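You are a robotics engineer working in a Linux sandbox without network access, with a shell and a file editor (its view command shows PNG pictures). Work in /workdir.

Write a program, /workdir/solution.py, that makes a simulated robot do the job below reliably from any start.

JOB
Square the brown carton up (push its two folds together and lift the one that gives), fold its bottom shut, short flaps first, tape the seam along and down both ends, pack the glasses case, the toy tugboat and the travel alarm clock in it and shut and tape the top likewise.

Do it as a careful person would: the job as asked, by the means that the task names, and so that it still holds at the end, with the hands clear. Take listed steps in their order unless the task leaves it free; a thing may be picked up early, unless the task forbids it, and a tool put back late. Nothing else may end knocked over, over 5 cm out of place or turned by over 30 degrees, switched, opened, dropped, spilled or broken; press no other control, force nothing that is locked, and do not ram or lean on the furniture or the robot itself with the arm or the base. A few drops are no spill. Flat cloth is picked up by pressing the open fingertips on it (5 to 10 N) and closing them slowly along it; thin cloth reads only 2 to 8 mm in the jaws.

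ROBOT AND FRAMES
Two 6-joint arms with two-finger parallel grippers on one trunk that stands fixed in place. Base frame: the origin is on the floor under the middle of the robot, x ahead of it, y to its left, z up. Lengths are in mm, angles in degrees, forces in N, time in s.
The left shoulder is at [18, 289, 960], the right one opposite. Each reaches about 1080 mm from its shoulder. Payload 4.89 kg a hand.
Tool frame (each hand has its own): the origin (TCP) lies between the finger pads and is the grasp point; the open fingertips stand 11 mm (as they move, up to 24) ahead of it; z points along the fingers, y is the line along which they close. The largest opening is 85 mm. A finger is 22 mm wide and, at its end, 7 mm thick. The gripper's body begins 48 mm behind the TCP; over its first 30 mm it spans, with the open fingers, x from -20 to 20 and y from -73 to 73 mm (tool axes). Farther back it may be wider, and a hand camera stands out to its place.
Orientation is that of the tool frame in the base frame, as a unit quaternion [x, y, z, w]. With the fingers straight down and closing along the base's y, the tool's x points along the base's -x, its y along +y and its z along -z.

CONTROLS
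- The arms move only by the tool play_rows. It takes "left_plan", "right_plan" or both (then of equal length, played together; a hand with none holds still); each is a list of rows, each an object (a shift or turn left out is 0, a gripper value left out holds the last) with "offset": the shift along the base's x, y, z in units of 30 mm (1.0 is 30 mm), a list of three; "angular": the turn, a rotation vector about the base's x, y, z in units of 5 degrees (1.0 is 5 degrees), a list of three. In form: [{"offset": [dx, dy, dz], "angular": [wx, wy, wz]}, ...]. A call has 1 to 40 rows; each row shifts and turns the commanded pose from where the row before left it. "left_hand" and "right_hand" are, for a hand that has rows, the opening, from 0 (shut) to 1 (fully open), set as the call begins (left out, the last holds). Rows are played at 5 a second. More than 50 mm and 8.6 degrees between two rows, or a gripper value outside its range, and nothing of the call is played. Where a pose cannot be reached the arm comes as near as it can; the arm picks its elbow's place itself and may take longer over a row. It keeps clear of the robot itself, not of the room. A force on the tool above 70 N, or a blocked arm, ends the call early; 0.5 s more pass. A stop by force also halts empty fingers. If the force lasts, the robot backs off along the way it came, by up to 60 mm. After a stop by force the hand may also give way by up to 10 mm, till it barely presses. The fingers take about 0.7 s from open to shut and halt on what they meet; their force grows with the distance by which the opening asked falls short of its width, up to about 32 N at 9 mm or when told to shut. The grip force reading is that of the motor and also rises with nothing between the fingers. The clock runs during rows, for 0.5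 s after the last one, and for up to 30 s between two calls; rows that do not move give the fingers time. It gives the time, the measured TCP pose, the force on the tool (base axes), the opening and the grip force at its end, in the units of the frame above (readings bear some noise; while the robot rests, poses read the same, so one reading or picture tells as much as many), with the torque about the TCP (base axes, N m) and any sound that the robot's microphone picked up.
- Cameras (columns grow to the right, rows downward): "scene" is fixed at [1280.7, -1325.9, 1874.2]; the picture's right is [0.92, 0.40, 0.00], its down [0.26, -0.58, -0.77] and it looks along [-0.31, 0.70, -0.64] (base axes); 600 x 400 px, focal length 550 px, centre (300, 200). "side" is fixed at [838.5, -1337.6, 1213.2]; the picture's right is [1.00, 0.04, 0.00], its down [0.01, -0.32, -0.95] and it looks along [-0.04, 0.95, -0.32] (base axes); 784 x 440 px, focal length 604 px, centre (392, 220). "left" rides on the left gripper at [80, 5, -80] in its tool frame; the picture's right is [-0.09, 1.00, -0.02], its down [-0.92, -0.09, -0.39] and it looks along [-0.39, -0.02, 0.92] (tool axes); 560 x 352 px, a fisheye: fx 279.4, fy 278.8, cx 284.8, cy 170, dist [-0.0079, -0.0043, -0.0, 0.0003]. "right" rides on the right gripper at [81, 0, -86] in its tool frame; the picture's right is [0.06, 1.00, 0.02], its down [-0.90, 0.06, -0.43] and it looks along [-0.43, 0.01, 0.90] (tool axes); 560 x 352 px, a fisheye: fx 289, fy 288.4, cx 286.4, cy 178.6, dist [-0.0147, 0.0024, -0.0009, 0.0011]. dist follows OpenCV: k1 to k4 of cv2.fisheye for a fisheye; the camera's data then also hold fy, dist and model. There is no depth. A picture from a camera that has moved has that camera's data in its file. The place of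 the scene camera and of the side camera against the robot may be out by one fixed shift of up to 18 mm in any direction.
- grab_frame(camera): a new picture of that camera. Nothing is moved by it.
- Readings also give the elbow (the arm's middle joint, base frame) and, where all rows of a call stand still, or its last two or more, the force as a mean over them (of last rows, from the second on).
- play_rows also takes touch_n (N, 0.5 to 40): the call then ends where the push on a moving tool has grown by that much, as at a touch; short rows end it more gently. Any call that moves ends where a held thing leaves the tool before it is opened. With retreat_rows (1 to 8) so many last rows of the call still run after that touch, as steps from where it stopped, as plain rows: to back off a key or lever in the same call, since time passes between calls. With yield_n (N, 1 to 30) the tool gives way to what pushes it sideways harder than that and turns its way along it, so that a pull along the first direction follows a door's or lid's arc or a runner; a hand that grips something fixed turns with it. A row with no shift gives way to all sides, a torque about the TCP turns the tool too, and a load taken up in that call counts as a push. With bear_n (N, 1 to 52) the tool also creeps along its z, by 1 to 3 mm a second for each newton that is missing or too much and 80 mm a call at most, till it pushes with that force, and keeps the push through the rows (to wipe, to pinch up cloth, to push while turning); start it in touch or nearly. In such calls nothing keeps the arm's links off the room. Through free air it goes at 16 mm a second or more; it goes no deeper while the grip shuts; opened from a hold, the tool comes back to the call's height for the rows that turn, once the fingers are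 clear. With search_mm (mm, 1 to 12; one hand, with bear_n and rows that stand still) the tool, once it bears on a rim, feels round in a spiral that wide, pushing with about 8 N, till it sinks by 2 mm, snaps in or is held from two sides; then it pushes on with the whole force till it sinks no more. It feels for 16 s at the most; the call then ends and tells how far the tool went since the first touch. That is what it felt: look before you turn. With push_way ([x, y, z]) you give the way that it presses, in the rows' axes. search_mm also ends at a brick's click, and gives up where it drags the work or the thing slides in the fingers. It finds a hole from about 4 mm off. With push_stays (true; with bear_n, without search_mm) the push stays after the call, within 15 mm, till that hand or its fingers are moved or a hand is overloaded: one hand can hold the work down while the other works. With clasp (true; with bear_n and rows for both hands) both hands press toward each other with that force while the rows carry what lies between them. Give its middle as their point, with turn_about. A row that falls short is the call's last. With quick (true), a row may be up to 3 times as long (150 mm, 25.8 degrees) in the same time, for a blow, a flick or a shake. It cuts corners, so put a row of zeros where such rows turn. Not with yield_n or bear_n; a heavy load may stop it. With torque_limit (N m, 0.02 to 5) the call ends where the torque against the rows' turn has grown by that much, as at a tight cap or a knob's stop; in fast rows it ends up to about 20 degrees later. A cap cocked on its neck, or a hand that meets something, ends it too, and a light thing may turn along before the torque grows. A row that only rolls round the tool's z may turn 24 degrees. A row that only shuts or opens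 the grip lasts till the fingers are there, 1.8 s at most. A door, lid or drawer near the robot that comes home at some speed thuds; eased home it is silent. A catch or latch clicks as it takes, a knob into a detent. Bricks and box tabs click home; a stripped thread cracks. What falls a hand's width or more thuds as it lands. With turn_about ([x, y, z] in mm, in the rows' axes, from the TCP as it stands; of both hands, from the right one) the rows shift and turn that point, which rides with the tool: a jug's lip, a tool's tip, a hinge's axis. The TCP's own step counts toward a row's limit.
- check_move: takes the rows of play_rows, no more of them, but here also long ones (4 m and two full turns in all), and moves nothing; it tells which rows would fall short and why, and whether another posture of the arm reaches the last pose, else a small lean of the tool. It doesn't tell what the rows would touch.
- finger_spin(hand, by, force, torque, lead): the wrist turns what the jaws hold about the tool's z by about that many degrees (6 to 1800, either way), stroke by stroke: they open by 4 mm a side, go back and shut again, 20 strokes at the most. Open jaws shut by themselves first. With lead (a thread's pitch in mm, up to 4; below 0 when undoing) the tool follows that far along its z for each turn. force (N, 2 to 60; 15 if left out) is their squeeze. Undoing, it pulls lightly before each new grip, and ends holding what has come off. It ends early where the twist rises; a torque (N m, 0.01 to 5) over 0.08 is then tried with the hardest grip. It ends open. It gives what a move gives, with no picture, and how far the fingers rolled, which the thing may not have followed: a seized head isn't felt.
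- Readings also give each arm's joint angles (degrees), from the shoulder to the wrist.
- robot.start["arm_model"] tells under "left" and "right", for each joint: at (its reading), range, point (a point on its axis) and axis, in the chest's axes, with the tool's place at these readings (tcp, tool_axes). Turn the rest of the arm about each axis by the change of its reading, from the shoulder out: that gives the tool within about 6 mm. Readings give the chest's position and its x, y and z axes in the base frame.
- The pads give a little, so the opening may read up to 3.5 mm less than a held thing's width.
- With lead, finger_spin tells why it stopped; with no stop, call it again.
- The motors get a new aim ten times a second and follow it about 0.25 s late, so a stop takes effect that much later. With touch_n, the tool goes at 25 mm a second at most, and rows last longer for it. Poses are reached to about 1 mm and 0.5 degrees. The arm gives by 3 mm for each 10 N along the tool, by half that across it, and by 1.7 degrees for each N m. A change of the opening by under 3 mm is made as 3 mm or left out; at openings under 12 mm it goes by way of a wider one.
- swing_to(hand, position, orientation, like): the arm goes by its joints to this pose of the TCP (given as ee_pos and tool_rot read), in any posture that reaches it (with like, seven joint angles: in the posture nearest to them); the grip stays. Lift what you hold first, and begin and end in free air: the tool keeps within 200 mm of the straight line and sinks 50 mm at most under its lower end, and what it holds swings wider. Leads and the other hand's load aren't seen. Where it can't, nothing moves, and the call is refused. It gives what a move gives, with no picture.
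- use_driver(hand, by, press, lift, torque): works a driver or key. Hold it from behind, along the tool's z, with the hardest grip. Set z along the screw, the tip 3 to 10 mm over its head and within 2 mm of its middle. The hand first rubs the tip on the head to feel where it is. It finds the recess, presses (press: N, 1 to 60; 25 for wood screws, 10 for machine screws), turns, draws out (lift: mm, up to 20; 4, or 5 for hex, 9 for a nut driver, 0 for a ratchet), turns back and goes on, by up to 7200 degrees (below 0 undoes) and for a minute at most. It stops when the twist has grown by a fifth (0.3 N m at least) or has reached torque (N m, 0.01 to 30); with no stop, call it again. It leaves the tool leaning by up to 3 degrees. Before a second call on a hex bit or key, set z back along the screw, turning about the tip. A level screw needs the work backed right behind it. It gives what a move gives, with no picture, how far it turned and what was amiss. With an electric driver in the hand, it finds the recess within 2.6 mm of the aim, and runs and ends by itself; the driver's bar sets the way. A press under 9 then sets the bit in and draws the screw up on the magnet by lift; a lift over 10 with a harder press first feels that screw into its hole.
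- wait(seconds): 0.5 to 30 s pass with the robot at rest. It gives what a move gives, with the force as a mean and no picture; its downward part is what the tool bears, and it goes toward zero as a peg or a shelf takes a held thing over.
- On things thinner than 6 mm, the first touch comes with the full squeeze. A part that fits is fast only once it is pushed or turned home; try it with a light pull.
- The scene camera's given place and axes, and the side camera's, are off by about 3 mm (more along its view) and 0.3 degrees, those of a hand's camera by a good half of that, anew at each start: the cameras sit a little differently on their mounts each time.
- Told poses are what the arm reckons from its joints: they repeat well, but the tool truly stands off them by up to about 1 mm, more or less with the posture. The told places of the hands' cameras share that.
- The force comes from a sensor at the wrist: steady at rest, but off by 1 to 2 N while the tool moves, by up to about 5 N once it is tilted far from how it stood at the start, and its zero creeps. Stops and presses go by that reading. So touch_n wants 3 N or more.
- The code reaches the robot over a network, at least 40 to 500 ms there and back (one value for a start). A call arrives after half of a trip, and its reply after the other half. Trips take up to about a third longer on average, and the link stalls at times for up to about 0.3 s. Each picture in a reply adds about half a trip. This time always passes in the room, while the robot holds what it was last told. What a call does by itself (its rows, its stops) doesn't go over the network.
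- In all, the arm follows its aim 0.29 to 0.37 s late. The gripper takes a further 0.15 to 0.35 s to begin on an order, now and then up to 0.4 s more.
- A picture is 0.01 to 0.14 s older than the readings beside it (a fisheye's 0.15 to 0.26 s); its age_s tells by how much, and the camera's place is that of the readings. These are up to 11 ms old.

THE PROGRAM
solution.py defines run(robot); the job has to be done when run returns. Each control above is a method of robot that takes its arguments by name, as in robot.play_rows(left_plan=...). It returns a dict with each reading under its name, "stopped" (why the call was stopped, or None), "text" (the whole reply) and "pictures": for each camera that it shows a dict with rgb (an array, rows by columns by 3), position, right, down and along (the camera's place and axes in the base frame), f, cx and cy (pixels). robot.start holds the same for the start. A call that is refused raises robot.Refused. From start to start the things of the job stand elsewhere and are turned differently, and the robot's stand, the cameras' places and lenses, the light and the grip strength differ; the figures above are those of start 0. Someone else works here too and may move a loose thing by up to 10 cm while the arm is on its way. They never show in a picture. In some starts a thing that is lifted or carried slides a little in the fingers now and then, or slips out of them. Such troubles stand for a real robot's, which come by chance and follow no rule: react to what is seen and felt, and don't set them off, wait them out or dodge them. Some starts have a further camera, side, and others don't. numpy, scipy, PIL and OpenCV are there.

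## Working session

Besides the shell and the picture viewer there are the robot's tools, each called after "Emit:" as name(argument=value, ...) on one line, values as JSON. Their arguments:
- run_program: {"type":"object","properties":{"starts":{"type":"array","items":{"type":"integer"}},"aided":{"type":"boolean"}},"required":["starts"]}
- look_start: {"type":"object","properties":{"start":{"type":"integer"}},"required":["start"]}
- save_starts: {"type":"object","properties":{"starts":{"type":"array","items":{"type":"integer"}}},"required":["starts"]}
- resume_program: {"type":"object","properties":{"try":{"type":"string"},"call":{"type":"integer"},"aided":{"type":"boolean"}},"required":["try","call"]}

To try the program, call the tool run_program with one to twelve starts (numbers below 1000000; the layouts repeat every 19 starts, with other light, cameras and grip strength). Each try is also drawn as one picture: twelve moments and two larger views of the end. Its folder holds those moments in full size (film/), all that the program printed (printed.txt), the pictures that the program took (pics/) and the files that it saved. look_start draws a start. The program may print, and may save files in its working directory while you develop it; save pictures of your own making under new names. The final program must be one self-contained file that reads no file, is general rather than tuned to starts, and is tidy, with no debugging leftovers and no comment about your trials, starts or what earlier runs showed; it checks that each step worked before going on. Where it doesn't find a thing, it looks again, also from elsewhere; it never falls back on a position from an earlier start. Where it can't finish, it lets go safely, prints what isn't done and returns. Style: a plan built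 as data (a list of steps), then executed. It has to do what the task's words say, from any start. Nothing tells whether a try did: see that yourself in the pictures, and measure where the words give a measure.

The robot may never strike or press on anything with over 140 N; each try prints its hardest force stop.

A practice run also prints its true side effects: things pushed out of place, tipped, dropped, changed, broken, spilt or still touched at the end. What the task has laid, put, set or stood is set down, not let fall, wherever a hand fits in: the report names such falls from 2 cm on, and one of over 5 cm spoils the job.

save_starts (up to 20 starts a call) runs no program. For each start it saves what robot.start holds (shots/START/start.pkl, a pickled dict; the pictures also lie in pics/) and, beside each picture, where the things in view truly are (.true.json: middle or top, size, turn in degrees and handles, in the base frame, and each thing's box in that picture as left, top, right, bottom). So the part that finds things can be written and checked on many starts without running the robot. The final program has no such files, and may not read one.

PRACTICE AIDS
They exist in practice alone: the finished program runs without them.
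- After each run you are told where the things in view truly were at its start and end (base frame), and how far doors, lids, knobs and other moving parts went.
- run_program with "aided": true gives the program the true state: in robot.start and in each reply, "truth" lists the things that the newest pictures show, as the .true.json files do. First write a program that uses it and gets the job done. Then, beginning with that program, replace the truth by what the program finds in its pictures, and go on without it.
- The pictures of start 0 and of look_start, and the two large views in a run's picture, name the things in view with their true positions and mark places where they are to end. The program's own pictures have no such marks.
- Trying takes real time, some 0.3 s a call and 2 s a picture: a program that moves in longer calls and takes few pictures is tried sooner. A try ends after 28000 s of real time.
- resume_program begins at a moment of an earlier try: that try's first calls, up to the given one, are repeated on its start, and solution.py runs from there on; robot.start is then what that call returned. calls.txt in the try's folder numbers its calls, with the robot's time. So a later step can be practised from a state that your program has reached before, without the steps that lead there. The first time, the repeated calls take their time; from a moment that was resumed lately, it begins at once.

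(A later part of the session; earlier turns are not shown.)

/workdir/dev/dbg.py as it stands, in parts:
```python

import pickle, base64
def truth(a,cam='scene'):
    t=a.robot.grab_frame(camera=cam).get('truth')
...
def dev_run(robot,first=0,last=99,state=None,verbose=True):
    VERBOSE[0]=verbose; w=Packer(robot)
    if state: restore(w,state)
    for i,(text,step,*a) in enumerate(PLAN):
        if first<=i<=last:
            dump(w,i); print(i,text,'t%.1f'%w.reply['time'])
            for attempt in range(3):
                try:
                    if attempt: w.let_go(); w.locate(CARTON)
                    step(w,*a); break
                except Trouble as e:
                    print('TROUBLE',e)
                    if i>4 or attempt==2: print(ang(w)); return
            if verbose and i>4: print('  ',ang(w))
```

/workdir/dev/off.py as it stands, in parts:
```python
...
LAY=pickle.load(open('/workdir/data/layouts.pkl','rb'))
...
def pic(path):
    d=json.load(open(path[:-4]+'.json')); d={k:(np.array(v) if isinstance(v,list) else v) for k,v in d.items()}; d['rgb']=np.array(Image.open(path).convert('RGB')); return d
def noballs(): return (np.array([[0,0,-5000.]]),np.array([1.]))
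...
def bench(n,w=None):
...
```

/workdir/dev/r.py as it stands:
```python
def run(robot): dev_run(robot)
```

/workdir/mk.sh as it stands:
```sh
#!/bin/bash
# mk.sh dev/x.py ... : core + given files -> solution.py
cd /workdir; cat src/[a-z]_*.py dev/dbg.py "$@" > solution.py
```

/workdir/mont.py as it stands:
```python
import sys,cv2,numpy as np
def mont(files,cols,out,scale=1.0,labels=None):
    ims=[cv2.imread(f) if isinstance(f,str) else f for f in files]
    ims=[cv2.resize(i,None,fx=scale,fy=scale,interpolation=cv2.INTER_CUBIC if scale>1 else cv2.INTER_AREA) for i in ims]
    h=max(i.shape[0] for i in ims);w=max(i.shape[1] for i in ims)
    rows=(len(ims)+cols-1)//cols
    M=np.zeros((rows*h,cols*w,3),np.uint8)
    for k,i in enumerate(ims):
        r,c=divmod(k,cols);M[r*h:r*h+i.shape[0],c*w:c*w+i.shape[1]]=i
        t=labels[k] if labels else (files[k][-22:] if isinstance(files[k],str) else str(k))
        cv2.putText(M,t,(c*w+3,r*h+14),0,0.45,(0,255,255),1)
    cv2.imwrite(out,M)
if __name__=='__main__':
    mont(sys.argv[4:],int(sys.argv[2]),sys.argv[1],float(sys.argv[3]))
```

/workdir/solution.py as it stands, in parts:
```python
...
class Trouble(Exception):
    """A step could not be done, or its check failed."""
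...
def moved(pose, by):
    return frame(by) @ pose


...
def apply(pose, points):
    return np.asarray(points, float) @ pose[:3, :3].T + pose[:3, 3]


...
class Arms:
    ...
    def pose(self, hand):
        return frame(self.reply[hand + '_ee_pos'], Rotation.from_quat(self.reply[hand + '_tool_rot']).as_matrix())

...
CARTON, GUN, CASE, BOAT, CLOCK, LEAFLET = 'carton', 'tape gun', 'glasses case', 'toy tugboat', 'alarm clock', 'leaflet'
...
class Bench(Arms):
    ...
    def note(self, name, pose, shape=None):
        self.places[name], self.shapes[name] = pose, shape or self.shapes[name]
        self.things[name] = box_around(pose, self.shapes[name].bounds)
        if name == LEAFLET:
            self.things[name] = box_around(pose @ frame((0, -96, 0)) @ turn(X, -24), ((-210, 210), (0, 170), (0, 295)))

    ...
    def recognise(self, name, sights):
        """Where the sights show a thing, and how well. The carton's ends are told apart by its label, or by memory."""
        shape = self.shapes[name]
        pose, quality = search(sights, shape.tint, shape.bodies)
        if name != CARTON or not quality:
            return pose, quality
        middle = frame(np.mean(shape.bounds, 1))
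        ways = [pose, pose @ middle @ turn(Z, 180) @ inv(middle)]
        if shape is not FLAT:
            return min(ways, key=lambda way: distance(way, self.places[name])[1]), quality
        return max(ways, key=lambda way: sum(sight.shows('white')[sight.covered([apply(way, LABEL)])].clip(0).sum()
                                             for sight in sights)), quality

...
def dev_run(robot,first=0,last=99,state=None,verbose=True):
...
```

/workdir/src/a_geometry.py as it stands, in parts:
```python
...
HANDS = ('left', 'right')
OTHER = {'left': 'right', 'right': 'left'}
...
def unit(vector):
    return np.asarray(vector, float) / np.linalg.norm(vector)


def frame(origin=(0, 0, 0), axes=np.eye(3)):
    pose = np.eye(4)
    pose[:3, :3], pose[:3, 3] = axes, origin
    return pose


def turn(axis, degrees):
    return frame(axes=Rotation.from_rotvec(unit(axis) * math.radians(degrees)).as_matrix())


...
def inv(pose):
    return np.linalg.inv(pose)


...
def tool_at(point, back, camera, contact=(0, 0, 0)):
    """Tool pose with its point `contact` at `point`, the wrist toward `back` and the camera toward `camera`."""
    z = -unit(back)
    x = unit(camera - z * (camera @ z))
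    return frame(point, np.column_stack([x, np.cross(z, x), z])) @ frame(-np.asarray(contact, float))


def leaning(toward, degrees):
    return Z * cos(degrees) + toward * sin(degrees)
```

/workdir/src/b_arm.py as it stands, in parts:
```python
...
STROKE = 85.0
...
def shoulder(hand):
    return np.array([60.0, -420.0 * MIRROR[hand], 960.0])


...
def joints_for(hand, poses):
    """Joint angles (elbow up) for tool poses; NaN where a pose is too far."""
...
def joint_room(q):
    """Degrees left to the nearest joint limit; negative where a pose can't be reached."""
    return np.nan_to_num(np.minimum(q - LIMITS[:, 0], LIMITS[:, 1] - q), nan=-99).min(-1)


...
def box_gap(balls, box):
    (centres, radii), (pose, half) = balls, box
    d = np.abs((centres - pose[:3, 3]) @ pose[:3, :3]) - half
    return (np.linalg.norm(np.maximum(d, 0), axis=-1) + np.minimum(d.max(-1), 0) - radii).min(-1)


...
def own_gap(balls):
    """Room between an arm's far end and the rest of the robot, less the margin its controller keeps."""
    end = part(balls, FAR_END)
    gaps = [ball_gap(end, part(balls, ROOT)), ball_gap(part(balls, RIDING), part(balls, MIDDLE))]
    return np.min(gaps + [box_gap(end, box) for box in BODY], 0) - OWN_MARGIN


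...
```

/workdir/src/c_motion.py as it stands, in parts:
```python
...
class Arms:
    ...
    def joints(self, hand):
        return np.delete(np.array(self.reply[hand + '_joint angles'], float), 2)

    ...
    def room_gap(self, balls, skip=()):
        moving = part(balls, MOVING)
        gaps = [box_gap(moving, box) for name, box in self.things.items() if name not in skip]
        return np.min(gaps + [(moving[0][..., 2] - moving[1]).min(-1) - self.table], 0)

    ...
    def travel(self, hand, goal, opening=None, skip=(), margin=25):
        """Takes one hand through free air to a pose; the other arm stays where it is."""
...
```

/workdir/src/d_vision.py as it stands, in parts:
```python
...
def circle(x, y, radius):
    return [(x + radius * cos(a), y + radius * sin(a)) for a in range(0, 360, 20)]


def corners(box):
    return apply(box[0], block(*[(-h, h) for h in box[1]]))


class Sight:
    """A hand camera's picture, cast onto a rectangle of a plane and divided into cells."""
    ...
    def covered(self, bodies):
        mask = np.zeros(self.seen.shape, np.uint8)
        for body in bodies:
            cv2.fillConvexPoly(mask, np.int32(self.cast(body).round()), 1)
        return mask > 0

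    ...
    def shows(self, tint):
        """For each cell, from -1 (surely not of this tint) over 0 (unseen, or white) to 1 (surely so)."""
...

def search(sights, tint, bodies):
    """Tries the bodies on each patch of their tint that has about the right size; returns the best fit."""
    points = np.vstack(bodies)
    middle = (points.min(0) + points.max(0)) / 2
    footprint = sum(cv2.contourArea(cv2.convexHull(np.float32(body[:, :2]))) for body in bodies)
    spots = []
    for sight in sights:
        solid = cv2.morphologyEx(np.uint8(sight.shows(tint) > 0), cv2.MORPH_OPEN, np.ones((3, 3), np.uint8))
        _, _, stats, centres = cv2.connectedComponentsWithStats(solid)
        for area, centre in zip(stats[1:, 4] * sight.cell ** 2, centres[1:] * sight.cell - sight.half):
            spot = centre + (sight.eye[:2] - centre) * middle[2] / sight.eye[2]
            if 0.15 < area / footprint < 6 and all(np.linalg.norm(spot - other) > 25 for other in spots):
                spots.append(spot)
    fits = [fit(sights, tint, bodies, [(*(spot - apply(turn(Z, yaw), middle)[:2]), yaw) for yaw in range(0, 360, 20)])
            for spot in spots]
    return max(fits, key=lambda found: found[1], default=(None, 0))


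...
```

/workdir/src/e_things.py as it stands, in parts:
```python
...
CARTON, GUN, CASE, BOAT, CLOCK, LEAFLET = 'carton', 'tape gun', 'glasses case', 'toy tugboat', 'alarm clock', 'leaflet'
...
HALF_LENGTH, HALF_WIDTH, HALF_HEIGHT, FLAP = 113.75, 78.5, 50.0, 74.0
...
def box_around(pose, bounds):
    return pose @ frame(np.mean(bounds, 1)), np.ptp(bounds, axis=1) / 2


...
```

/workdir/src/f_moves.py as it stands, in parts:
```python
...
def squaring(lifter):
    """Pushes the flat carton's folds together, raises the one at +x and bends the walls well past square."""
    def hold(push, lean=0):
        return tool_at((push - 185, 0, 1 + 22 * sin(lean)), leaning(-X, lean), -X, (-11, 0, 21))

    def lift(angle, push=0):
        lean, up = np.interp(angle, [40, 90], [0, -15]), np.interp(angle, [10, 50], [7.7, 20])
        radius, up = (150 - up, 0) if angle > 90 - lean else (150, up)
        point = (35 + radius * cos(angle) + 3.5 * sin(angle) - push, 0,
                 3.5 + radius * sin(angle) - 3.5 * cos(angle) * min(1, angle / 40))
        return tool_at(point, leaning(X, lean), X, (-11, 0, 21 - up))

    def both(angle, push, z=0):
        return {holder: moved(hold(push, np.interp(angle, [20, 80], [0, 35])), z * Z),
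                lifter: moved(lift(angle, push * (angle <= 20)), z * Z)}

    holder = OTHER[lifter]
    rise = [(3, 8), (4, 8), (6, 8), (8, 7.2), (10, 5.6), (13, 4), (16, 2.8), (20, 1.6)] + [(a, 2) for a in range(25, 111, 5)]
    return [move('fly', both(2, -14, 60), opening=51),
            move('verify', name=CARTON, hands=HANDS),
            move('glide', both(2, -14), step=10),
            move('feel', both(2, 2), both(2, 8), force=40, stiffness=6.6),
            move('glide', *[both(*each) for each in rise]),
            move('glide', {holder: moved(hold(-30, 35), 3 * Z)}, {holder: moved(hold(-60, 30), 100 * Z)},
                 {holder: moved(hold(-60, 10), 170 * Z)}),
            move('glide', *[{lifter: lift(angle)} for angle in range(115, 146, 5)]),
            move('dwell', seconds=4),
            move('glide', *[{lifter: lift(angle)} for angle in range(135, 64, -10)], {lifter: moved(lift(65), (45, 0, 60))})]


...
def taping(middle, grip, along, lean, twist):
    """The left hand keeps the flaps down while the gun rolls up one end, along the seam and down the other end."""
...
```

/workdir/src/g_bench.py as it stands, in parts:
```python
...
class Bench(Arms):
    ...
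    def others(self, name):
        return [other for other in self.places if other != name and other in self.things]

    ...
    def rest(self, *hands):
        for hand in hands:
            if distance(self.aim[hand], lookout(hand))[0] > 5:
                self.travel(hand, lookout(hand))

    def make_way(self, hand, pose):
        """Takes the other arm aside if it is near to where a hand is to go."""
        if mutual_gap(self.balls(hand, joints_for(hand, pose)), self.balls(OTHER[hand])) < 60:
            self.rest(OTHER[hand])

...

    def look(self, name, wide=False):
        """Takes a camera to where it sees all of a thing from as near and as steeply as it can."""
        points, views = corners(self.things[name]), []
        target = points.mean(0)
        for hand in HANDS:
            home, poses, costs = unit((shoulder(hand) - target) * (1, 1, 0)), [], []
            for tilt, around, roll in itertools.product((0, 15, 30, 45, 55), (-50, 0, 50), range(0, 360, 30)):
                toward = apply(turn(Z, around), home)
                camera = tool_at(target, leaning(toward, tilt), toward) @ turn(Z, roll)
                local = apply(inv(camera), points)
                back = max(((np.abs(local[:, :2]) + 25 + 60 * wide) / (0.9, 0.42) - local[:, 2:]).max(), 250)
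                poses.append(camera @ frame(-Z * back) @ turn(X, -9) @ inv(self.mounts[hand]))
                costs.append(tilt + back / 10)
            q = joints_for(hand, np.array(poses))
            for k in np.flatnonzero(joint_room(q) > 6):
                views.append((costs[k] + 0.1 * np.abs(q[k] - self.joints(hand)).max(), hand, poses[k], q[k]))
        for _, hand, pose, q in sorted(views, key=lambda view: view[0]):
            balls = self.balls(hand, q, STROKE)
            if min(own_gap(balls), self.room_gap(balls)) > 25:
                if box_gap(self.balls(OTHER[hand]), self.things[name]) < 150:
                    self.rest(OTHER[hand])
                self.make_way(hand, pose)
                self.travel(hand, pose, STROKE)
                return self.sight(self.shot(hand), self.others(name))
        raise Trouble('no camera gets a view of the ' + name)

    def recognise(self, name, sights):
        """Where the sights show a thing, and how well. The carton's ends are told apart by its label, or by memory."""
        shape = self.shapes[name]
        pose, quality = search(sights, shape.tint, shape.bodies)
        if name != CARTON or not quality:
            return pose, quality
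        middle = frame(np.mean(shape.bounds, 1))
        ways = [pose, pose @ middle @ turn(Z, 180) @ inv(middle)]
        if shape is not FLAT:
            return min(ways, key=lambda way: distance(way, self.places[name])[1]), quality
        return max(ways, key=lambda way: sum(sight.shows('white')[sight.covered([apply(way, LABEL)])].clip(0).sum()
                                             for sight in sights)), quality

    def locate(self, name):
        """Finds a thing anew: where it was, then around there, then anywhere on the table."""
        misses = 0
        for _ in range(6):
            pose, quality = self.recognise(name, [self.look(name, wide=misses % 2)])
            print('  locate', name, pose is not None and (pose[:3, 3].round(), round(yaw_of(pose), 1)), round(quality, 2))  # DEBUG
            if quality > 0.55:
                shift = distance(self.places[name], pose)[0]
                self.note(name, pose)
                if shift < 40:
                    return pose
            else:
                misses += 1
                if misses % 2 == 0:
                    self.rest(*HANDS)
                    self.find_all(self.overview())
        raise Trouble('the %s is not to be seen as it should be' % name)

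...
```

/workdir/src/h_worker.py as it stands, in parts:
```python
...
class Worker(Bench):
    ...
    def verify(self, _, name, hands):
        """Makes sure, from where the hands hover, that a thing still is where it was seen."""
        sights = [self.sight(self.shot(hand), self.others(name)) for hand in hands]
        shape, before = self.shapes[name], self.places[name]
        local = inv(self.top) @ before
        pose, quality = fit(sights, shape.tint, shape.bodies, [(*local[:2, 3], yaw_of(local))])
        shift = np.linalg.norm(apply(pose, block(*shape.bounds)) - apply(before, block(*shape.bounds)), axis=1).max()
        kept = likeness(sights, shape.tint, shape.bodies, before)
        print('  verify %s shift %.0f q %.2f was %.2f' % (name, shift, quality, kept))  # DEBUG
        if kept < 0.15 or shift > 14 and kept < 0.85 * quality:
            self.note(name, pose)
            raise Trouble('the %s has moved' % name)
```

View /tmp/a.png

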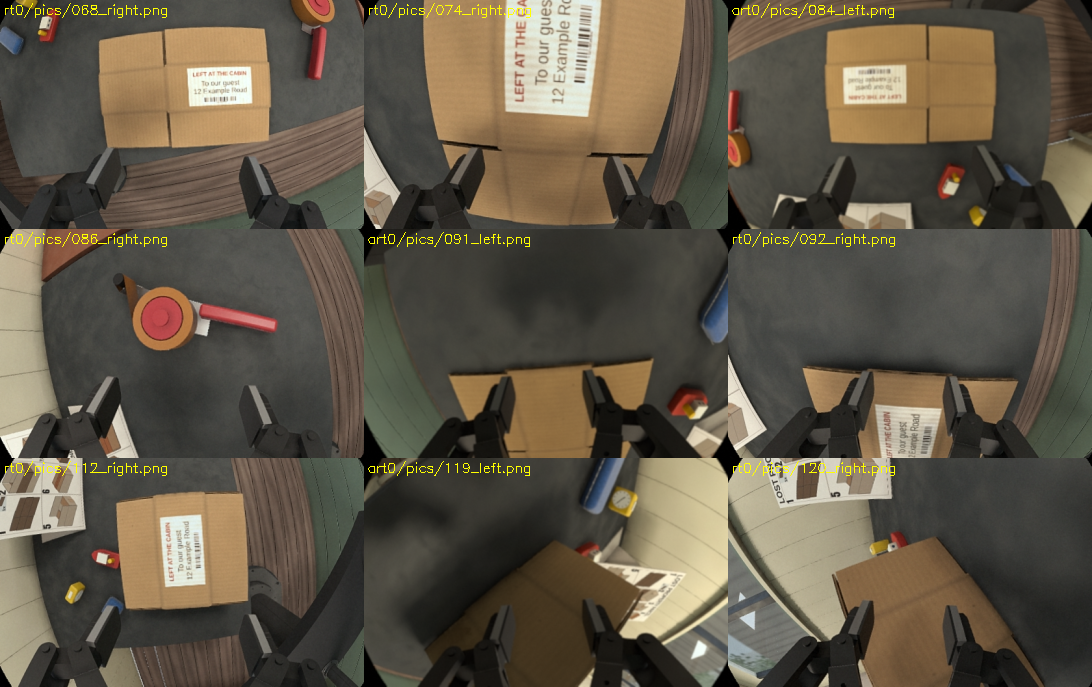

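```bash
cd /workdir && python3 - <<'EOF'
p='/workdir/src/d_vision.py'; s=open(p).read()
s=s.replace('''def search(''','''def doubt(sights, tint, bodies):
    """From -1 to 1: how much better bodies would cover their tint if they lay a finger's width aside, or nowhere."""
    def gain(others):
        changes = np.concatenate([(values * (sight.covered(others) * 1 - mask)).ravel()
                                  for sight, values, mask in zip(sights, maps, masks)])
        return changes.sum() / (np.abs(changes).sum() + 60)

    maps, masks = [sight.shows(tint) for sight in sights], [sight.covered(bodies) for sight in sights]
    return max([gain([])] + [gain([body + (x, y, 0) for body in bodies]) for x, y in circle(0, 0, 18)[::2]])


def search(''')
open(p,'w').write(s)
p='/workdir/src/h_worker.py'; s=open(p).read()
a=s.index("        shape, before = self.shapes[name]")
s=s[:a]+'''        shape = self.shapes[name]
        print('  verify %s %.2f' % (name, doubt(sights, shape.tint, [apply(self.places[name], body) for body in shape.bodies])))  # DEBUG
        if doubt(sights, shape.tint, [apply(self.places[name], body) for body in shape.bodies]) > 0.3:
            raise Trouble('the %s has moved' % name)
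'''
open(p,'w').write(s)
p='/workdir/src/f_moves.py'; s=open(p).read()
s=s.replace("range(115, 146, 5)","range(115, 141, 5)").replace("range(135, 64, -10)","range(125, 64, -10)")
open(p,'w').write(s)
EOF
cat > res.py <<'EOF'
"""res.py RUN STEP [LAST]: builds solution.py that resumes RUN at plan step STEP; prints the call to resume from"""
import sys,glob,re,base64,os
run=sorted(glob.glob('/workdir/runs/%s*'%sys.argv[1]))[0]; i=int(sys.argv[2]); last=int((sys.argv[3:] or [99])[0])
t=float(re.findall(r'^%d .* t([\d.]+)$'%i,open(run+'/printed.txt').read(),re.M)[0])
call=max(int(l.split()[0]) for l in open(run+'/calls.txt') if float(l.split()[1])<=t+0.06)
open('/workdir/dev/r2.py','w').write("def run(robot): dev_run(robot,%d,%d,%r)\n"%(i,last,base64.b64encode(open(run+'/state%02d.pkl'%i,'rb').read())))
os.system('/workdir/mk.sh %s dev/r2.py'%os.environ.get('X','')); print(os.path.basename(run),call)
EOF
cat > /tmp/t.py <<'EOF'
exec(open('/workdir/dev/off.py').read())
w=bench(0); w.shot=lambda h:(pic('/workdir/runs/038_start0/pics/031_left.png'),noballs())
for d in (0,8,16,30,80):
    w.note(CASE,moved(LAY[0]['glasses case'],d*Y))
    try: w.verify(None,CASE,['left'])
    except Trouble as e: pass
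EOF
python3 /tmp/t.py; python3 res.py 040 6
```

```text
  verify glasses case -0.38
  verify glasses case 0.17
  verify glasses case 0.54
  verify glasses case 0.74
  verify glasses case 0.67
040_start0 86
```

Emit:
resume_program(try="040_start0", call=86, aided=true)

```text
start 0: the program ran to its end; ended at 1164 s after 326 calls; force stops 0; side effects: none; picture: runs/041_start0/film.png
truly, at the start (base frame, mm): brown carton middle [750.0, -207.0, 719.0], turned -55.0 degrees; glasses case middle [637.0, 164.0, 733.0], turned 80.0 degrees; brown carton inside top [715.0, -231.0, 796.0], turned -55.0 degrees; toy tugboat middle [767.0, 121.0, 739.0], turned 20.0 degrees; travel alarm clock middle [500.0, -62.0, 744.0], turned -84.0 degrees; brown carton left bottom flap middle [662.0, -225.0, 725.0], turned to 0.0 degrees (shut 90.0, open 0.0); brown carton front bottom flap middle [679.0, -256.0, 719.0], turned to 0.0 degrees (shut 90.0, open 0.0); brown carton back bottom flap middle [764.0, -380.0, 728.0], turned to 0.0 degrees (shut 90.0, open 0.0); brown carton left wall middle [730.0, -178.0, 725.0], turned to 2.0 degrees (shut 90.0, open 0.0); brown carton right bottom flap middle [788.0, -406.0, 722.0], turned to -0.0 degrees (shut 90.0, open 0.0); brown carton back wall middle [835.0, -330.0, 728.0], turned to 178.0 degrees (shut 90.0, open 0.0); brown carton right wall middle [855.0, -359.0, 722.0], turned to 2.0 degrees (shut 90.0, open 0.0); brown carton left top flap middle [798.0, -131.0, 725.0], turned to 0.0 degrees (shut 90.0, open 0.0); brown carton front top flap middle [821.0, -158.0, 719.0], turned to 0.0 degrees (shut 90.0, open 0.0); brown carton back top flap middle [906.0, -281.0, 728.0], turned to 0.0 degrees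 (shut 90.0, open 0.0); brown carton right top flap middle [923.0, -312.0, 722.0], turned to -0.0 degrees (shut 90.0, open 0.0)
truly, at the end (base frame, mm): brown carton middle [634.0, 24.0, 767.0], turned -39.0 degrees; glasses case middle [553.0, -58.0, 740.0], turned -41.0 degrees; brown carton inside top [586.0, -35.0, 725.0], turned -39.0 degrees; toy tugboat middle [602.0, 0.0, 745.0], turned 142.0 degrees; travel alarm clock middle [656.0, -88.0, 751.0], turned -131.0 degrees
truly, parts that move: brown carton left bottom flap turns from 90 (shut) to 0 (open) degrees: 0 at the start, -0.1 to 123.9 on the way, 89.7 at the end; brown carton front bottom flap turns from 90 (shut) to 0 (open) degrees: 0 at the start, -1.8 to 90.4 on the way, 90 at the end; brown carton back bottom flap turns from 90 (shut) to 0 (open) degrees: 0 at the start, 0 to 90.4 on the way, 90 at the end; brown carton left wall turns from 90 (shut) to 0 (open) degrees: 2 at the start, 2 to 135 on the way, 89.9 at the end; brown carton right bottom flap turns from 90 (shut) to 0 (open) degrees: -0 at the start, -0.1 to 121.7 on the way, 89.7 at the end; brown carton back wall turns from 90 (shut) to 0 (open) degrees: 178 at the start, 45 to 178 on the way, 90.1 at the end; brown carton right wall turns from 90 (shut) to 0 (open) degrees: 2 at the start, 2 to 135 on the way, 89.9 at the end; brown carton left top flap turns from 90 (shut) to 0 (open) degrees: 0 at the start, -0.1 to 123.2 on the way, 90 at the end
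ell l F[2.4,0.2,1.6] off o0 | r F[-0.3,0.2,3.1] off o0  t900
    glide l F[-0.3,-0.2,-0.6] off o0 | r F[0.2,-0.4,-0.1] off o0  t903
   ltf=72.5 rtf=71.9 ftf=1.2 btf=1.2 lw=89.9 rw=89.9 bw=90.1 lbf=89.9 rbf=89.9 fbf=90.2 bbf=90.2 box [588.0, -35.0, 725.0] -39.0
16 fold the long top flaps t902.9
    glide r F[0.4,1.3,2.5] off o85  t919
    glide l F[0.7,-0.5,-0.5] off o52  t928
    glide l F[0.2,-0.9,5.3] off o52  t936
    dwell l F[0.0,-1.2,5.0] off o52 | r F[-0.3,0.9,1.6] off o85  t942
    glide l F[0.3,-0.4,-0.4] off o52  t945
    glide l F[0.4,-0.1,-0.4] off o52  t947
    glide r F[-0.5,-0.0,-0.1] off o85  t950
    glide r F[0.1,-0.1,0.0] off o51  t954
    glide r F[-0.8,-0.1,4.7] off o52  t962
    dwell l F[0.4,-0.2,-0.4] off o52 | r F[-0.6,-0.1,4.3] off o52  t967
    glide r F[0.1,-0.4,0.0] off o51  t970
  locate carton (array([580., -31., 716.]), -38.9) 0.63
   btf=42.8 ftf=42.1 rtf=86.3 ltf=86.2 bw=90.1 rw=89.9 lw=89.9 bbf=90.0 rbf=89.7 lbf=89.7 fbf=90.0 box [585.0, -35.0, 725.0] -39.0
17 tape the top t977.3
  locate tape gun (array([1113., -445.,  716.]), 19.3) 1.0
  verify tape gun -0.44
  verify tape gun -0.50
    take l F[-0.6,-1.2,0.1] off o85 | r F[0.2,0.1,1.6] off o22  t1008
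    glide r F[-0.1,0.3,-4.2] off o22  t1010
  verify carton -0.20
    feel l F[1.4,0.7,15.4] off[0.0,0.0,-7.8] o88  t1035
    glide r F[-0.1,-0.2,0.3] off o22  t1049
    feel r F[5.2,-0.4,-0.2] off[5.0,-0.0,0.0] o22 ['rip'] t1054
    glide r F[0.1,-1.0,0.6] off o22 ['rip, snap, rip'] t1062
    feel r F[-0.1,-0.8,7.9] off[5.0,-0.0,-1.7] o22 ['snap, rip'] t1066
    glide r F[1.1,-0.9,7.9] off o22 ['rip, rip'] t1070
    glide l F[-0.1,0.2,0.0] off o85 ['rip, rip'] t1073
    feel l F[-1.4,-2.0,13.0] off[0.0,0.0,-1.4] o69 ['rip, rip'] t1087
    glide r F[0.0,-1.9,1.3] off o22 ['rip, rip, rip'] t1095
    glide r F[-0.1,-2.1,1.8] off o22 ['rip, rip, rip'] t1100
    feel r F[-5.5,-2.1,2.0] off[6.9,-0.0,-1.7] o22 ['rip'] t1108
    glide r F[-5.1,-1.9,2.1] off o22 ['rip, snap, rip'] t1111
    glide r F[-8.6,-1.9,5.2] off o22 ['rip, snap'] t1115
    glide r F[-0.2,-1.6,0.8] off o22 ['rip, snap'] t1117
    glide l F[-0.0,-0.1,-0.2] off o68 ['rip, snap'] t1119
    land r F[-0.8,0.3,0.9] off o22  t1142
    glide r F[-0.2,-0.1,3.9] off o44  t1147
  locate carton (array([587., -37., 716.]), -38.6) 0.7
   ftf=90.3 ltf=90.0 btf=90.2 rtf=90.0 lw=89.9 rw=89.9 bw=90.1 fbf=90.0 lbf=89.7 rbf=89.7 box [586.0, -35.0, 725.0] -39.0
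18 take the hands clear t1149.6
    box [586.0, -35.0, 725.0] -39.0
```

View /workdir/runs/041_start0/film.png

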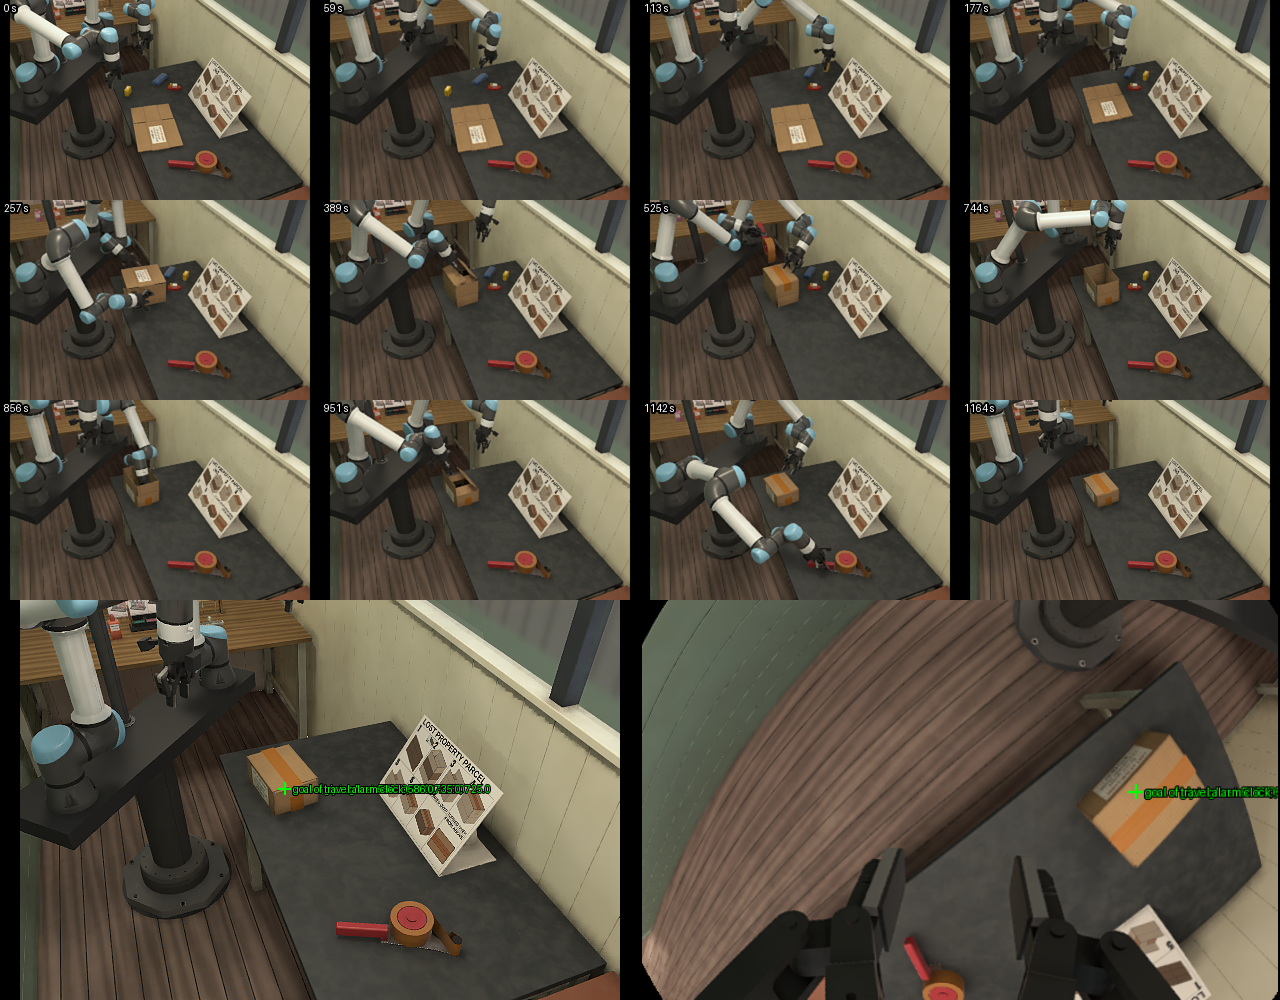

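```bash
cd /workdir && mkdir -p bak && cp -r src bak/041 && sed -n '/^6 /,/^15 /p' runs/041_start0/printed.txt | grep -v "glide.*F\[-\?0\.[0-9],-\?[01]\.[0-9],-\?0\.[0-9]\] off o[0-9]*  t" | sed 's/ off o/ o/g; s/array//' | cut -c1-150
```

```text
6 turn its bottom up t239.0
  verify carton -0.48
    feel l F[-11.5,0.3,1.0] off[-0.4,0.0,0.0] o51 | r F[11.1,0.3,-0.3] off[0.4,-0.0,0.0] o51  t265
    glide l F[-11.5,0.3,-1.8] o51 | r F[11.2,2.8,-0.2] o51  t271
    glide l F[-12.1,0.3,-1.1] o51 | r F[11.4,3.1,-0.4] o51  t273
  locate carton (([586., -32., 716.]), -40.3) 0.46
  locate carton (([585., -31., 716.]), -39.8) 0.81
   fbf=0.1 rbf=-0.1 bbf=0.1 lbf=-0.1 rw=90.3 lw=90.3 bw=89.7 box [587.0, -33.0, 883.0] -40.0
7 fold the short bottom flaps t296.2
  verify carton -0.39
    glide l F[1.1,-0.3,3.2] o0 | r F[-0.9,1.7,3.2] o0  t317
    dwell l F[1.0,-0.3,3.1] o0 | r F[-0.9,1.5,2.9] o0  t322
   lbf=73.0 rbf=71.7 bbf=0.1 fbf=0.0 lw=90.1 rw=90.1 bw=89.9 ltf=-0.1 rtf=-0.1 btf=0.1 ftf=0.5 box [585.0, -32.0, 883.0] -40.0
8 fold the long bottom flaps t325.6
    glide r F[0.4,0.5,2.4] o85  t341
    glide l F[0.7,-0.5,6.0] o51  t358
    dwell l F[-0.3,-0.6,5.4] o51 | r F[-0.2,1.4,1.8] o85  t364
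    glide r F[-0.0,0.1,4.4] o52  t384
    dwell l F[0.0,-0.2,-0.1] o51 | r F[0.1,-0.4,3.8] o52  t389
  locate carton (([583., -31., 716.]), -39.8) 0.52
  locate carton (([583., -32., 716.]), -40.0) 0.56
   fbf=43.5 bbf=42.3 rbf=86.4 lbf=86.5 rw=89.8 lw=89.8 bw=90.2 box [584.0, -32.0, 883.0] -40.0
9 tape the bottom t401.7
  locate tape gun (([1114., -442.,  716.]), 18.0) 1.0
  verify tape gun -0.46
  verify tape gun -0.47
    take l F[-1.0,-0.8,0.4] o85 | r F[0.1,-0.3,1.0] o22  t432
    glide r F[0.1,-0.0,-3.8] o22  t434
  verify carton -0.01
    feel l F[1.1,0.6,15.0] off[0.0,0.0,-6.8] o88  t458
    feel r F[4.8,-0.2,0.6] off[2.2,0.0,0.0] o22  t477
    glide r F[-0.1,-0.6,0.6] o22 ['rip, rip'] t486
    feel r F[-0.3,-0.6,7.6] off[2.2,0.0,-1.6] o22 ['rip'] t490
    glide r F[0.9,-0.8,8.3] o22 ['rip, rip'] t493
    glide l F[0.0,0.4,-0.3] o85 ['rip, rip'] t497
    feel l F[-1.3,-0.8,14.0] off[0.0,0.0,-2.3] o69 ['rip, rip'] t512
    glide r F[-0.2,-1.4,1.4] o22 ['rip, rip, rip'] t520
    glide r F[-0.3,-1.9,1.8] o22 ['rip, rip, rip'] t525
    feel r F[-5.5,-1.9,1.7] off[3.2,-0.0,-1.6] o22 ['rip'] t533
    glide r F[-5.2,-2.1,2.3] o22 ['rip'] t536
    glide r F[-10.2,-2.1,6.2] o22 ['snap'] t540
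    glide r F[-0.3,-1.7,1.3] o22 ['snap'] t542
    glide l F[-0.1,0.1,-0.4] o68 ['snap'] t545
    land r F[-0.2,-0.1,1.6] o22  t566
    glide r F[0.2,0.1,4.0] o44  t570
  locate carton (([587., -34., 716.]), -39.4) 0.65
   bbf=90.3 fbf=90.3 lbf=90.0 rbf=90.0 bw=90.1 lw=89.9 rw=89.9 btf=1.7 ltf=-0.1 rtf=-0.0 box [586.0, -33.0, 883.0] -39.0
10 lay the carton on its side t572.8
  verify carton -0.72
    feel l F[-10.7,-0.0,0.9] off[0.1,0.0,0.0] o51 | r F[10.3,-0.1,-0.3] off[-0.1,0.0,0.0] o52  t604
    glide l F[-11.0,0.7,-0.8] o51 | r F[10.9,1.7,-0.9] o52  t608
    glide l F[-9.6,2.2,2.9] o52 | r F[11.1,1.6,0.0] o52  t611
  locate carton (([591., -32., 716.]), -40.5) 0.79
   ftf=0.0 fbf=90.3 rbf=90.0 lbf=90.0 rw=89.9 lw=89.9 rtf=-0.0 bbf=90.3 ltf=-0.1 bw=90.1 btf=1.3 box [614.0, 0.0, 796.0] -40.0
11 stand it on its bottom t627.7
  verify carton -0.66
    feel l F[-11.4,0.2,0.9] off[1.2,-0.0,0.0] o51 | r F[11.2,-0.6,-1.3] off[-1.2,-0.0,0.0] o52  t656
    glide l F[-12.8,0.3,-1.2] o51 | r F[13.1,1.6,-1.1] o52  t661
    glide l F[-11.9,0.7,-1.5] o51 | r F[12.4,1.5,-1.0] o52  t664
  locate carton (([592., -30., 716.]), -40.6) 0.79
   ftf=0.0 rtf=-0.0 btf=1.2 ltf=-0.1 rw=89.9 bw=90.1 lw=89.9 fbf=90.2 rbf=89.9 lbf=89.9 bbf=90.2 box [588.0, -30.0, 725.0] -40.0
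12 pack the glasses case t680.9
  locate glasses case (([669., 270., 716.]), -89.6) 0.83
  verify glasses case -0.43
  verify glasses case -0.09
    take l F[0.3,-0.1,0.5] o52 | r F[1.5,-0.5,1.2] o85  t700
  verify carton -0.08
    land l F[-0.7,0.1,1.8] o52  t728
  locate carton (([591., -30., 716.]), -40.3) 0.8
   ftf=0.0 rtf=-0.0 btf=1.2 ltf=-0.1 rw=89.9 bw=90.1 lw=89.9 fbf=90.2 rbf=89.9 lbf=89.9 bbf=90.2 box [588.0, -30.0, 725.0] -40.0
13 pack the toy tugboat t744.0
  locate toy tugboat (([769., 119., 716.]), 20.1) 0.99
  verify toy tugboat -0.11
  verify toy tugboat -0.05
    take l F[-0.5,0.7,1.7] o42 | r F[-0.9,-1.7,1.0] o85  t772
  verify carton -0.53
    land l F[0.4,-0.1,1.3] o42  t798
  locate carton (([592., -30., 716.]), -40.6) 0.81
   ftf=0.0 rtf=-0.0 btf=1.2 ltf=-0.1 rw=89.9 lw=89.9 bw=90.1 fbf=90.2 rbf=89.9 lbf=89.9 bbf=90.2 box [588.0, -30.0, 725.0] -40.0
14 pack the alarm clock t812.8
  locate alarm clock (([794., 265., 716.]), -179.9) 1.0
  verify alarm clock -0.28
  verify alarm clock -0.12
    take l F[0.2,-0.1,1.0] o56 | r F[0.2,1.9,1.3] o85  t830
  verify carton 0.30
    land l F[-0.1,-0.6,1.8] o56  t856
  locate carton (([591., -36., 716.]), -38.9) 0.7
   ftf=1.2 rtf=-0.0 btf=1.2 ltf=0.3 rw=89.9 lw=89.9 bw=90.1 fbf=90.2 rbf=89.9 lbf=89.9 bbf=90.2 box [587.0, -34.0, 725.0] -39.0
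15 fold the short top flaps t872.8
```

```bash
cd /workdir
python3 - <<'EOF'
p='/workdir/src/g_bench.py'; s=open(p).read()
a=s.index("    def look("); b=s.index("    def recognise")
s=s[:a]+'''    def look(self, box, margin=25, side=None):
        """Takes a camera to where it sees all of a box, from above or else from one side, and takes a picture."""
        points, views = corners(box), []
        target = points.mean(0)
        for hand in HANDS:
            home, tilts = (shoulder(hand) - target, (0, 15, 30, 45, 55)) if side is None else (side, (45, 55))
            poses, costs = [], []
            for tilt, around, roll in itertools.product(tilts, range(-50, 51, 25), range(0, 360, 30)):
                toward = apply(turn(Z, around), unit(home * (1, 1, 0)))
                camera = tool_at(target, leaning(toward, tilt), toward) @ turn(Z, roll)
                local = apply(inv(camera), points)
                back = max(((np.abs(local[:, :2]) + margin) / (0.9, 0.42) - local[:, 2:]).max(), 250)
                poses.append(camera @ frame(-Z * back) @ turn(X, -9) @ inv(self.mounts[hand]))
                costs.append(tilt + back / 10 + abs(around) / 5)
            q = joints_for(hand, np.array(poses))
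            for k in np.flatnonzero(joint_room(q) > 6):
                views.append((costs[k] + 0.1 * np.abs(q[k] - self.joints(hand)).max(), hand, poses[k], q[k]))
        for _, hand, pose, q in sorted(views, key=lambda view: view[0]):
            balls = self.balls(hand, q, STROKE)
            if min(own_gap(balls), self.room_gap(balls)) > 25:
                if box_gap(self.balls(OTHER[hand]), box) < 150:
                    self.rest(OTHER[hand])
                self.make_way(hand, pose)
                self.travel(hand, pose, STROKE)
                return self.shot(hand)
        raise Trouble('no camera gets the view that is needed')

    def tape_seen(self, top):
        """For the seam and for each end of the carton, the share of its due length on which tape shows."""
        def share(shot, face, length):
            sight = Sight(shot, face, (length / 2, 60), 1)
            warmth = cv2.blur(sight.colour[..., 0] - sight.colour[..., 2], (5, 1))
            middle, sides = np.median(warmth[48:72], 0), np.median(np.vstack([warmth[:24], warmth[-24:]]), 0)
            print('   ', (100 * (middle - sides))[::int(length / 10)].round().astype(int))  # DEBUG
            return np.mean(middle - sides > 0.12)

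        place, shares = self.places[CARTON], []
        for end in (place, place @ turn(Z, 180)):
            shot = self.look(box_around(end, ((40, HALF_LENGTH), (-60, 60), (top - 70, top))), side=end[:3, 0])
            shares += [share(shot, end @ frame((55, 0, top)), 110),
                       share(shot, end @ frame((HALF_LENGTH, 0, top - 25)) @ turn(Y, 90), 40)]
        return shares

'''+s[b:]
s=s.replace("            pose, quality = self.recognise(name, [self.look(name, wide=misses % 2)])\n",
"            shot = self.look(self.things[name], 25 + 0.3 * self.things[name][1][2] + 60 * (misses % 2))\n            pose, quality = self.recognise(name, [self.sight(shot, self.others(name))])\n")
open(p,'w').write(s)
p='/workdir/dev/dbg.py'; s=open(p).read()
s=s.replace("import pickle, base64\n","import pickle, base64, builtins\nLOG=open('log.txt','w')\ndef print(*a): builtins.print(*a,file=LOG,flush=True)\n")
s=s.replace("print('TROUBLE',e)","print('TROUBLE',e); builtins.print('TROUBLE',i,e)")
open(p,'w').write(s)
p='/workdir/res.py'; s=open(p).read()
s=s.replace("open(run+'/printed.txt')","open(run+('/log.txt' if os.path.exists(run+'/log.txt') else '/printed.txt'))")
open(p,'w').write(s)
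EOF
echo "PLAN[18]=('x',lambda w:print(w.tape_seen(100)))" > dev/x.py; X=dev/x.py python3 res.py 041 18
```

```text
041_start0 407
```

Emit:
resume_program(try="041_start0", call=407, aided=true)

```text
start 0: the program ran to its end; ended at 1165 s after 7 calls; force stops 0; side effects: none; picture: runs/042_start0/film.png
truly, at the start (base frame, mm): brown carton middle [750.0, -207.0, 719.0], turned -55.0 degrees; glasses case middle [637.0, 164.0, 733.0], turned 80.0 degrees; brown carton inside top [715.0, -231.0, 796.0], turned -55.0 degrees; toy tugboat middle [767.0, 121.0, 739.0], turned 20.0 degrees; travel alarm clock middle [500.0, -62.0, 744.0], turned -84.0 degrees; brown carton left bottom flap middle [662.0, -225.0, 725.0], turned to 0.0 degrees (shut 90.0, open 0.0); brown carton front bottom flap middle [679.0, -256.0, 719.0], turned to 0.0 degrees (shut 90.0, open 0.0); brown carton back bottom flap middle [764.0, -380.0, 728.0], turned to 0.0 degrees (shut 90.0, open 0.0); brown carton left wall middle [730.0, -178.0, 725.0], turned to 2.0 degrees (shut 90.0, open 0.0); brown carton right bottom flap middle [788.0, -406.0, 722.0], turned to -0.0 degrees (shut 90.0, open 0.0); brown carton back wall middle [835.0, -330.0, 728.0], turned to 178.0 degrees (shut 90.0, open 0.0); brown carton right wall middle [855.0, -359.0, 722.0], turned to 2.0 degrees (shut 90.0, open 0.0); brown carton left top flap middle [798.0, -131.0, 725.0], turned to 0.0 degrees (shut 90.0, open 0.0); brown carton front top flap middle [821.0, -158.0, 719.0], turned to 0.0 degrees (shut 90.0, open 0.0); brown carton back top flap middle [906.0, -281.0, 728.0], turned to 0.0 degrees (shut 90.0, open 0.0); brown carton right top flap middle [923.0, -312.0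, 722.0], turned to -0.0 degrees (shut 90.0, open 0.0)
truly, at the end (base frame, mm): brown carton middle [634.0, 24.0, 767.0], turned -39.0 degrees; toy tugboat middle [602.0, 0.0, 745.0], turned 142.0 degrees; travel alarm clock middle [656.0, -88.0, 751.0], turned -131.0 degrees; brown carton left top flap middle [528.0, 10.0, 811.0], turned to 90.0 degrees (shut 90.0, open 0.0); brown carton left wall middle [498.0, 34.0, 767.0], turned to 89.9 degrees (shut 90.0, open 0.0); brown carton back top flap middle [561.0, -66.0, 815.0], turned to 90.2 degrees (shut 90.0, open 0.0); brown carton front top flap middle [610.0, -5.0, 815.0], turned to 90.3 degrees (shut 90.0, open 0.0); brown carton left bottom flap middle [528.0, 10.0, 723.0], turned to 89.7 degrees (shut 90.0, open 0.0); brown carton back wall middle [538.0, -96.0, 767.0], turned to 90.1 degrees (shut 90.0, open 0.0); brown carton back bottom flap middle [561.0, -66.0, 719.0], turned to 90.0 degrees (shut 90.0, open 0.0); brown carton right top flap middle [643.0, -82.0, 811.0], turned to 90.0 degrees (shut 90.0, open 0.0); brown carton front bottom flap middle [610.0, -5.0, 719.0], turned to 90.0 degrees (shut 90.0, open 0.0); brown carton right bottom flap middle [643.0, -82.0, 723.0], turned to 89.7 degrees (shut 90.0, open 0.0); brown carton right wall middle [673.0, -106.0, 767.0], turned to 89.9 degrees (shut 90.0, open 0.0)
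truly, parts that move: brown carton left bottom flap turns from 90 (shut) to 0 (open) degrees: 0 at the start, -0.1 to 123.9 on the way, 89.7 at the end; brown carton front bottom flap turns from 90 (shut) to 0 (open) degrees: 0 at the start, -1.8 to 90.4 on the way, 90 at the end; brown carton back bottom flap turns from 90 (shut) to 0 (open) degrees: 0 at the start, 0 to 90.4 on the way, 90 at the end; brown carton left wall turns from 90 (shut) to 0 (open) degrees: 2 at the start, 2 to 91.6 on the way, 89.9 at the end; brown carton right bottom flap turns from 90 (shut) to 0 (open) degrees: -0 at the start, -0.1 to 121.7 on the way, 89.7 at the end; brown carton back wall turns from 90 (shut) to 0 (open) degrees: 178 at the start, 88.4 to 178 on the way, 90.1 at the end; brown carton right wall turns from 90 (shut) to 0 (open) degrees: 2 at the start, 2 to 91.6 on the way, 89.9 at the end; brown carton left top flap turns from 90 (shut) to 0 (open) degrees: 0 at the start, -0.1 to 123.2 on the way, 90 at the end
```

```bash
cd /workdir && cat runs/042*/log.txt; python3 mont.py /tmp/a.png 2 1.3 $(ls runs/042_start0/pics/*{left,right}.png | sort | tail -2)
```

```text
18 x t1150.7
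    [ 37  34  32  28  23  16   9  -1 -12 -20]
    [ 0  0  0  0  0  0  0  4 59 93]
    [33 33 31 32 31 31 33 34 34 35]
    [92 91 91 91 91 90 88 93 89 88]
[np.float64(0.5545454545454546), np.float64(0.25), np.float64(0.9818181818181818), np.float64(1.0)]
   ltf=90.0 lw=89.9 btf=90.2 ftf=90.3 lbf=89.7 bw=90.1 bbf=90.0 rtf=90.0 fbf=90.0 rbf=89.7 rw=89.9
```

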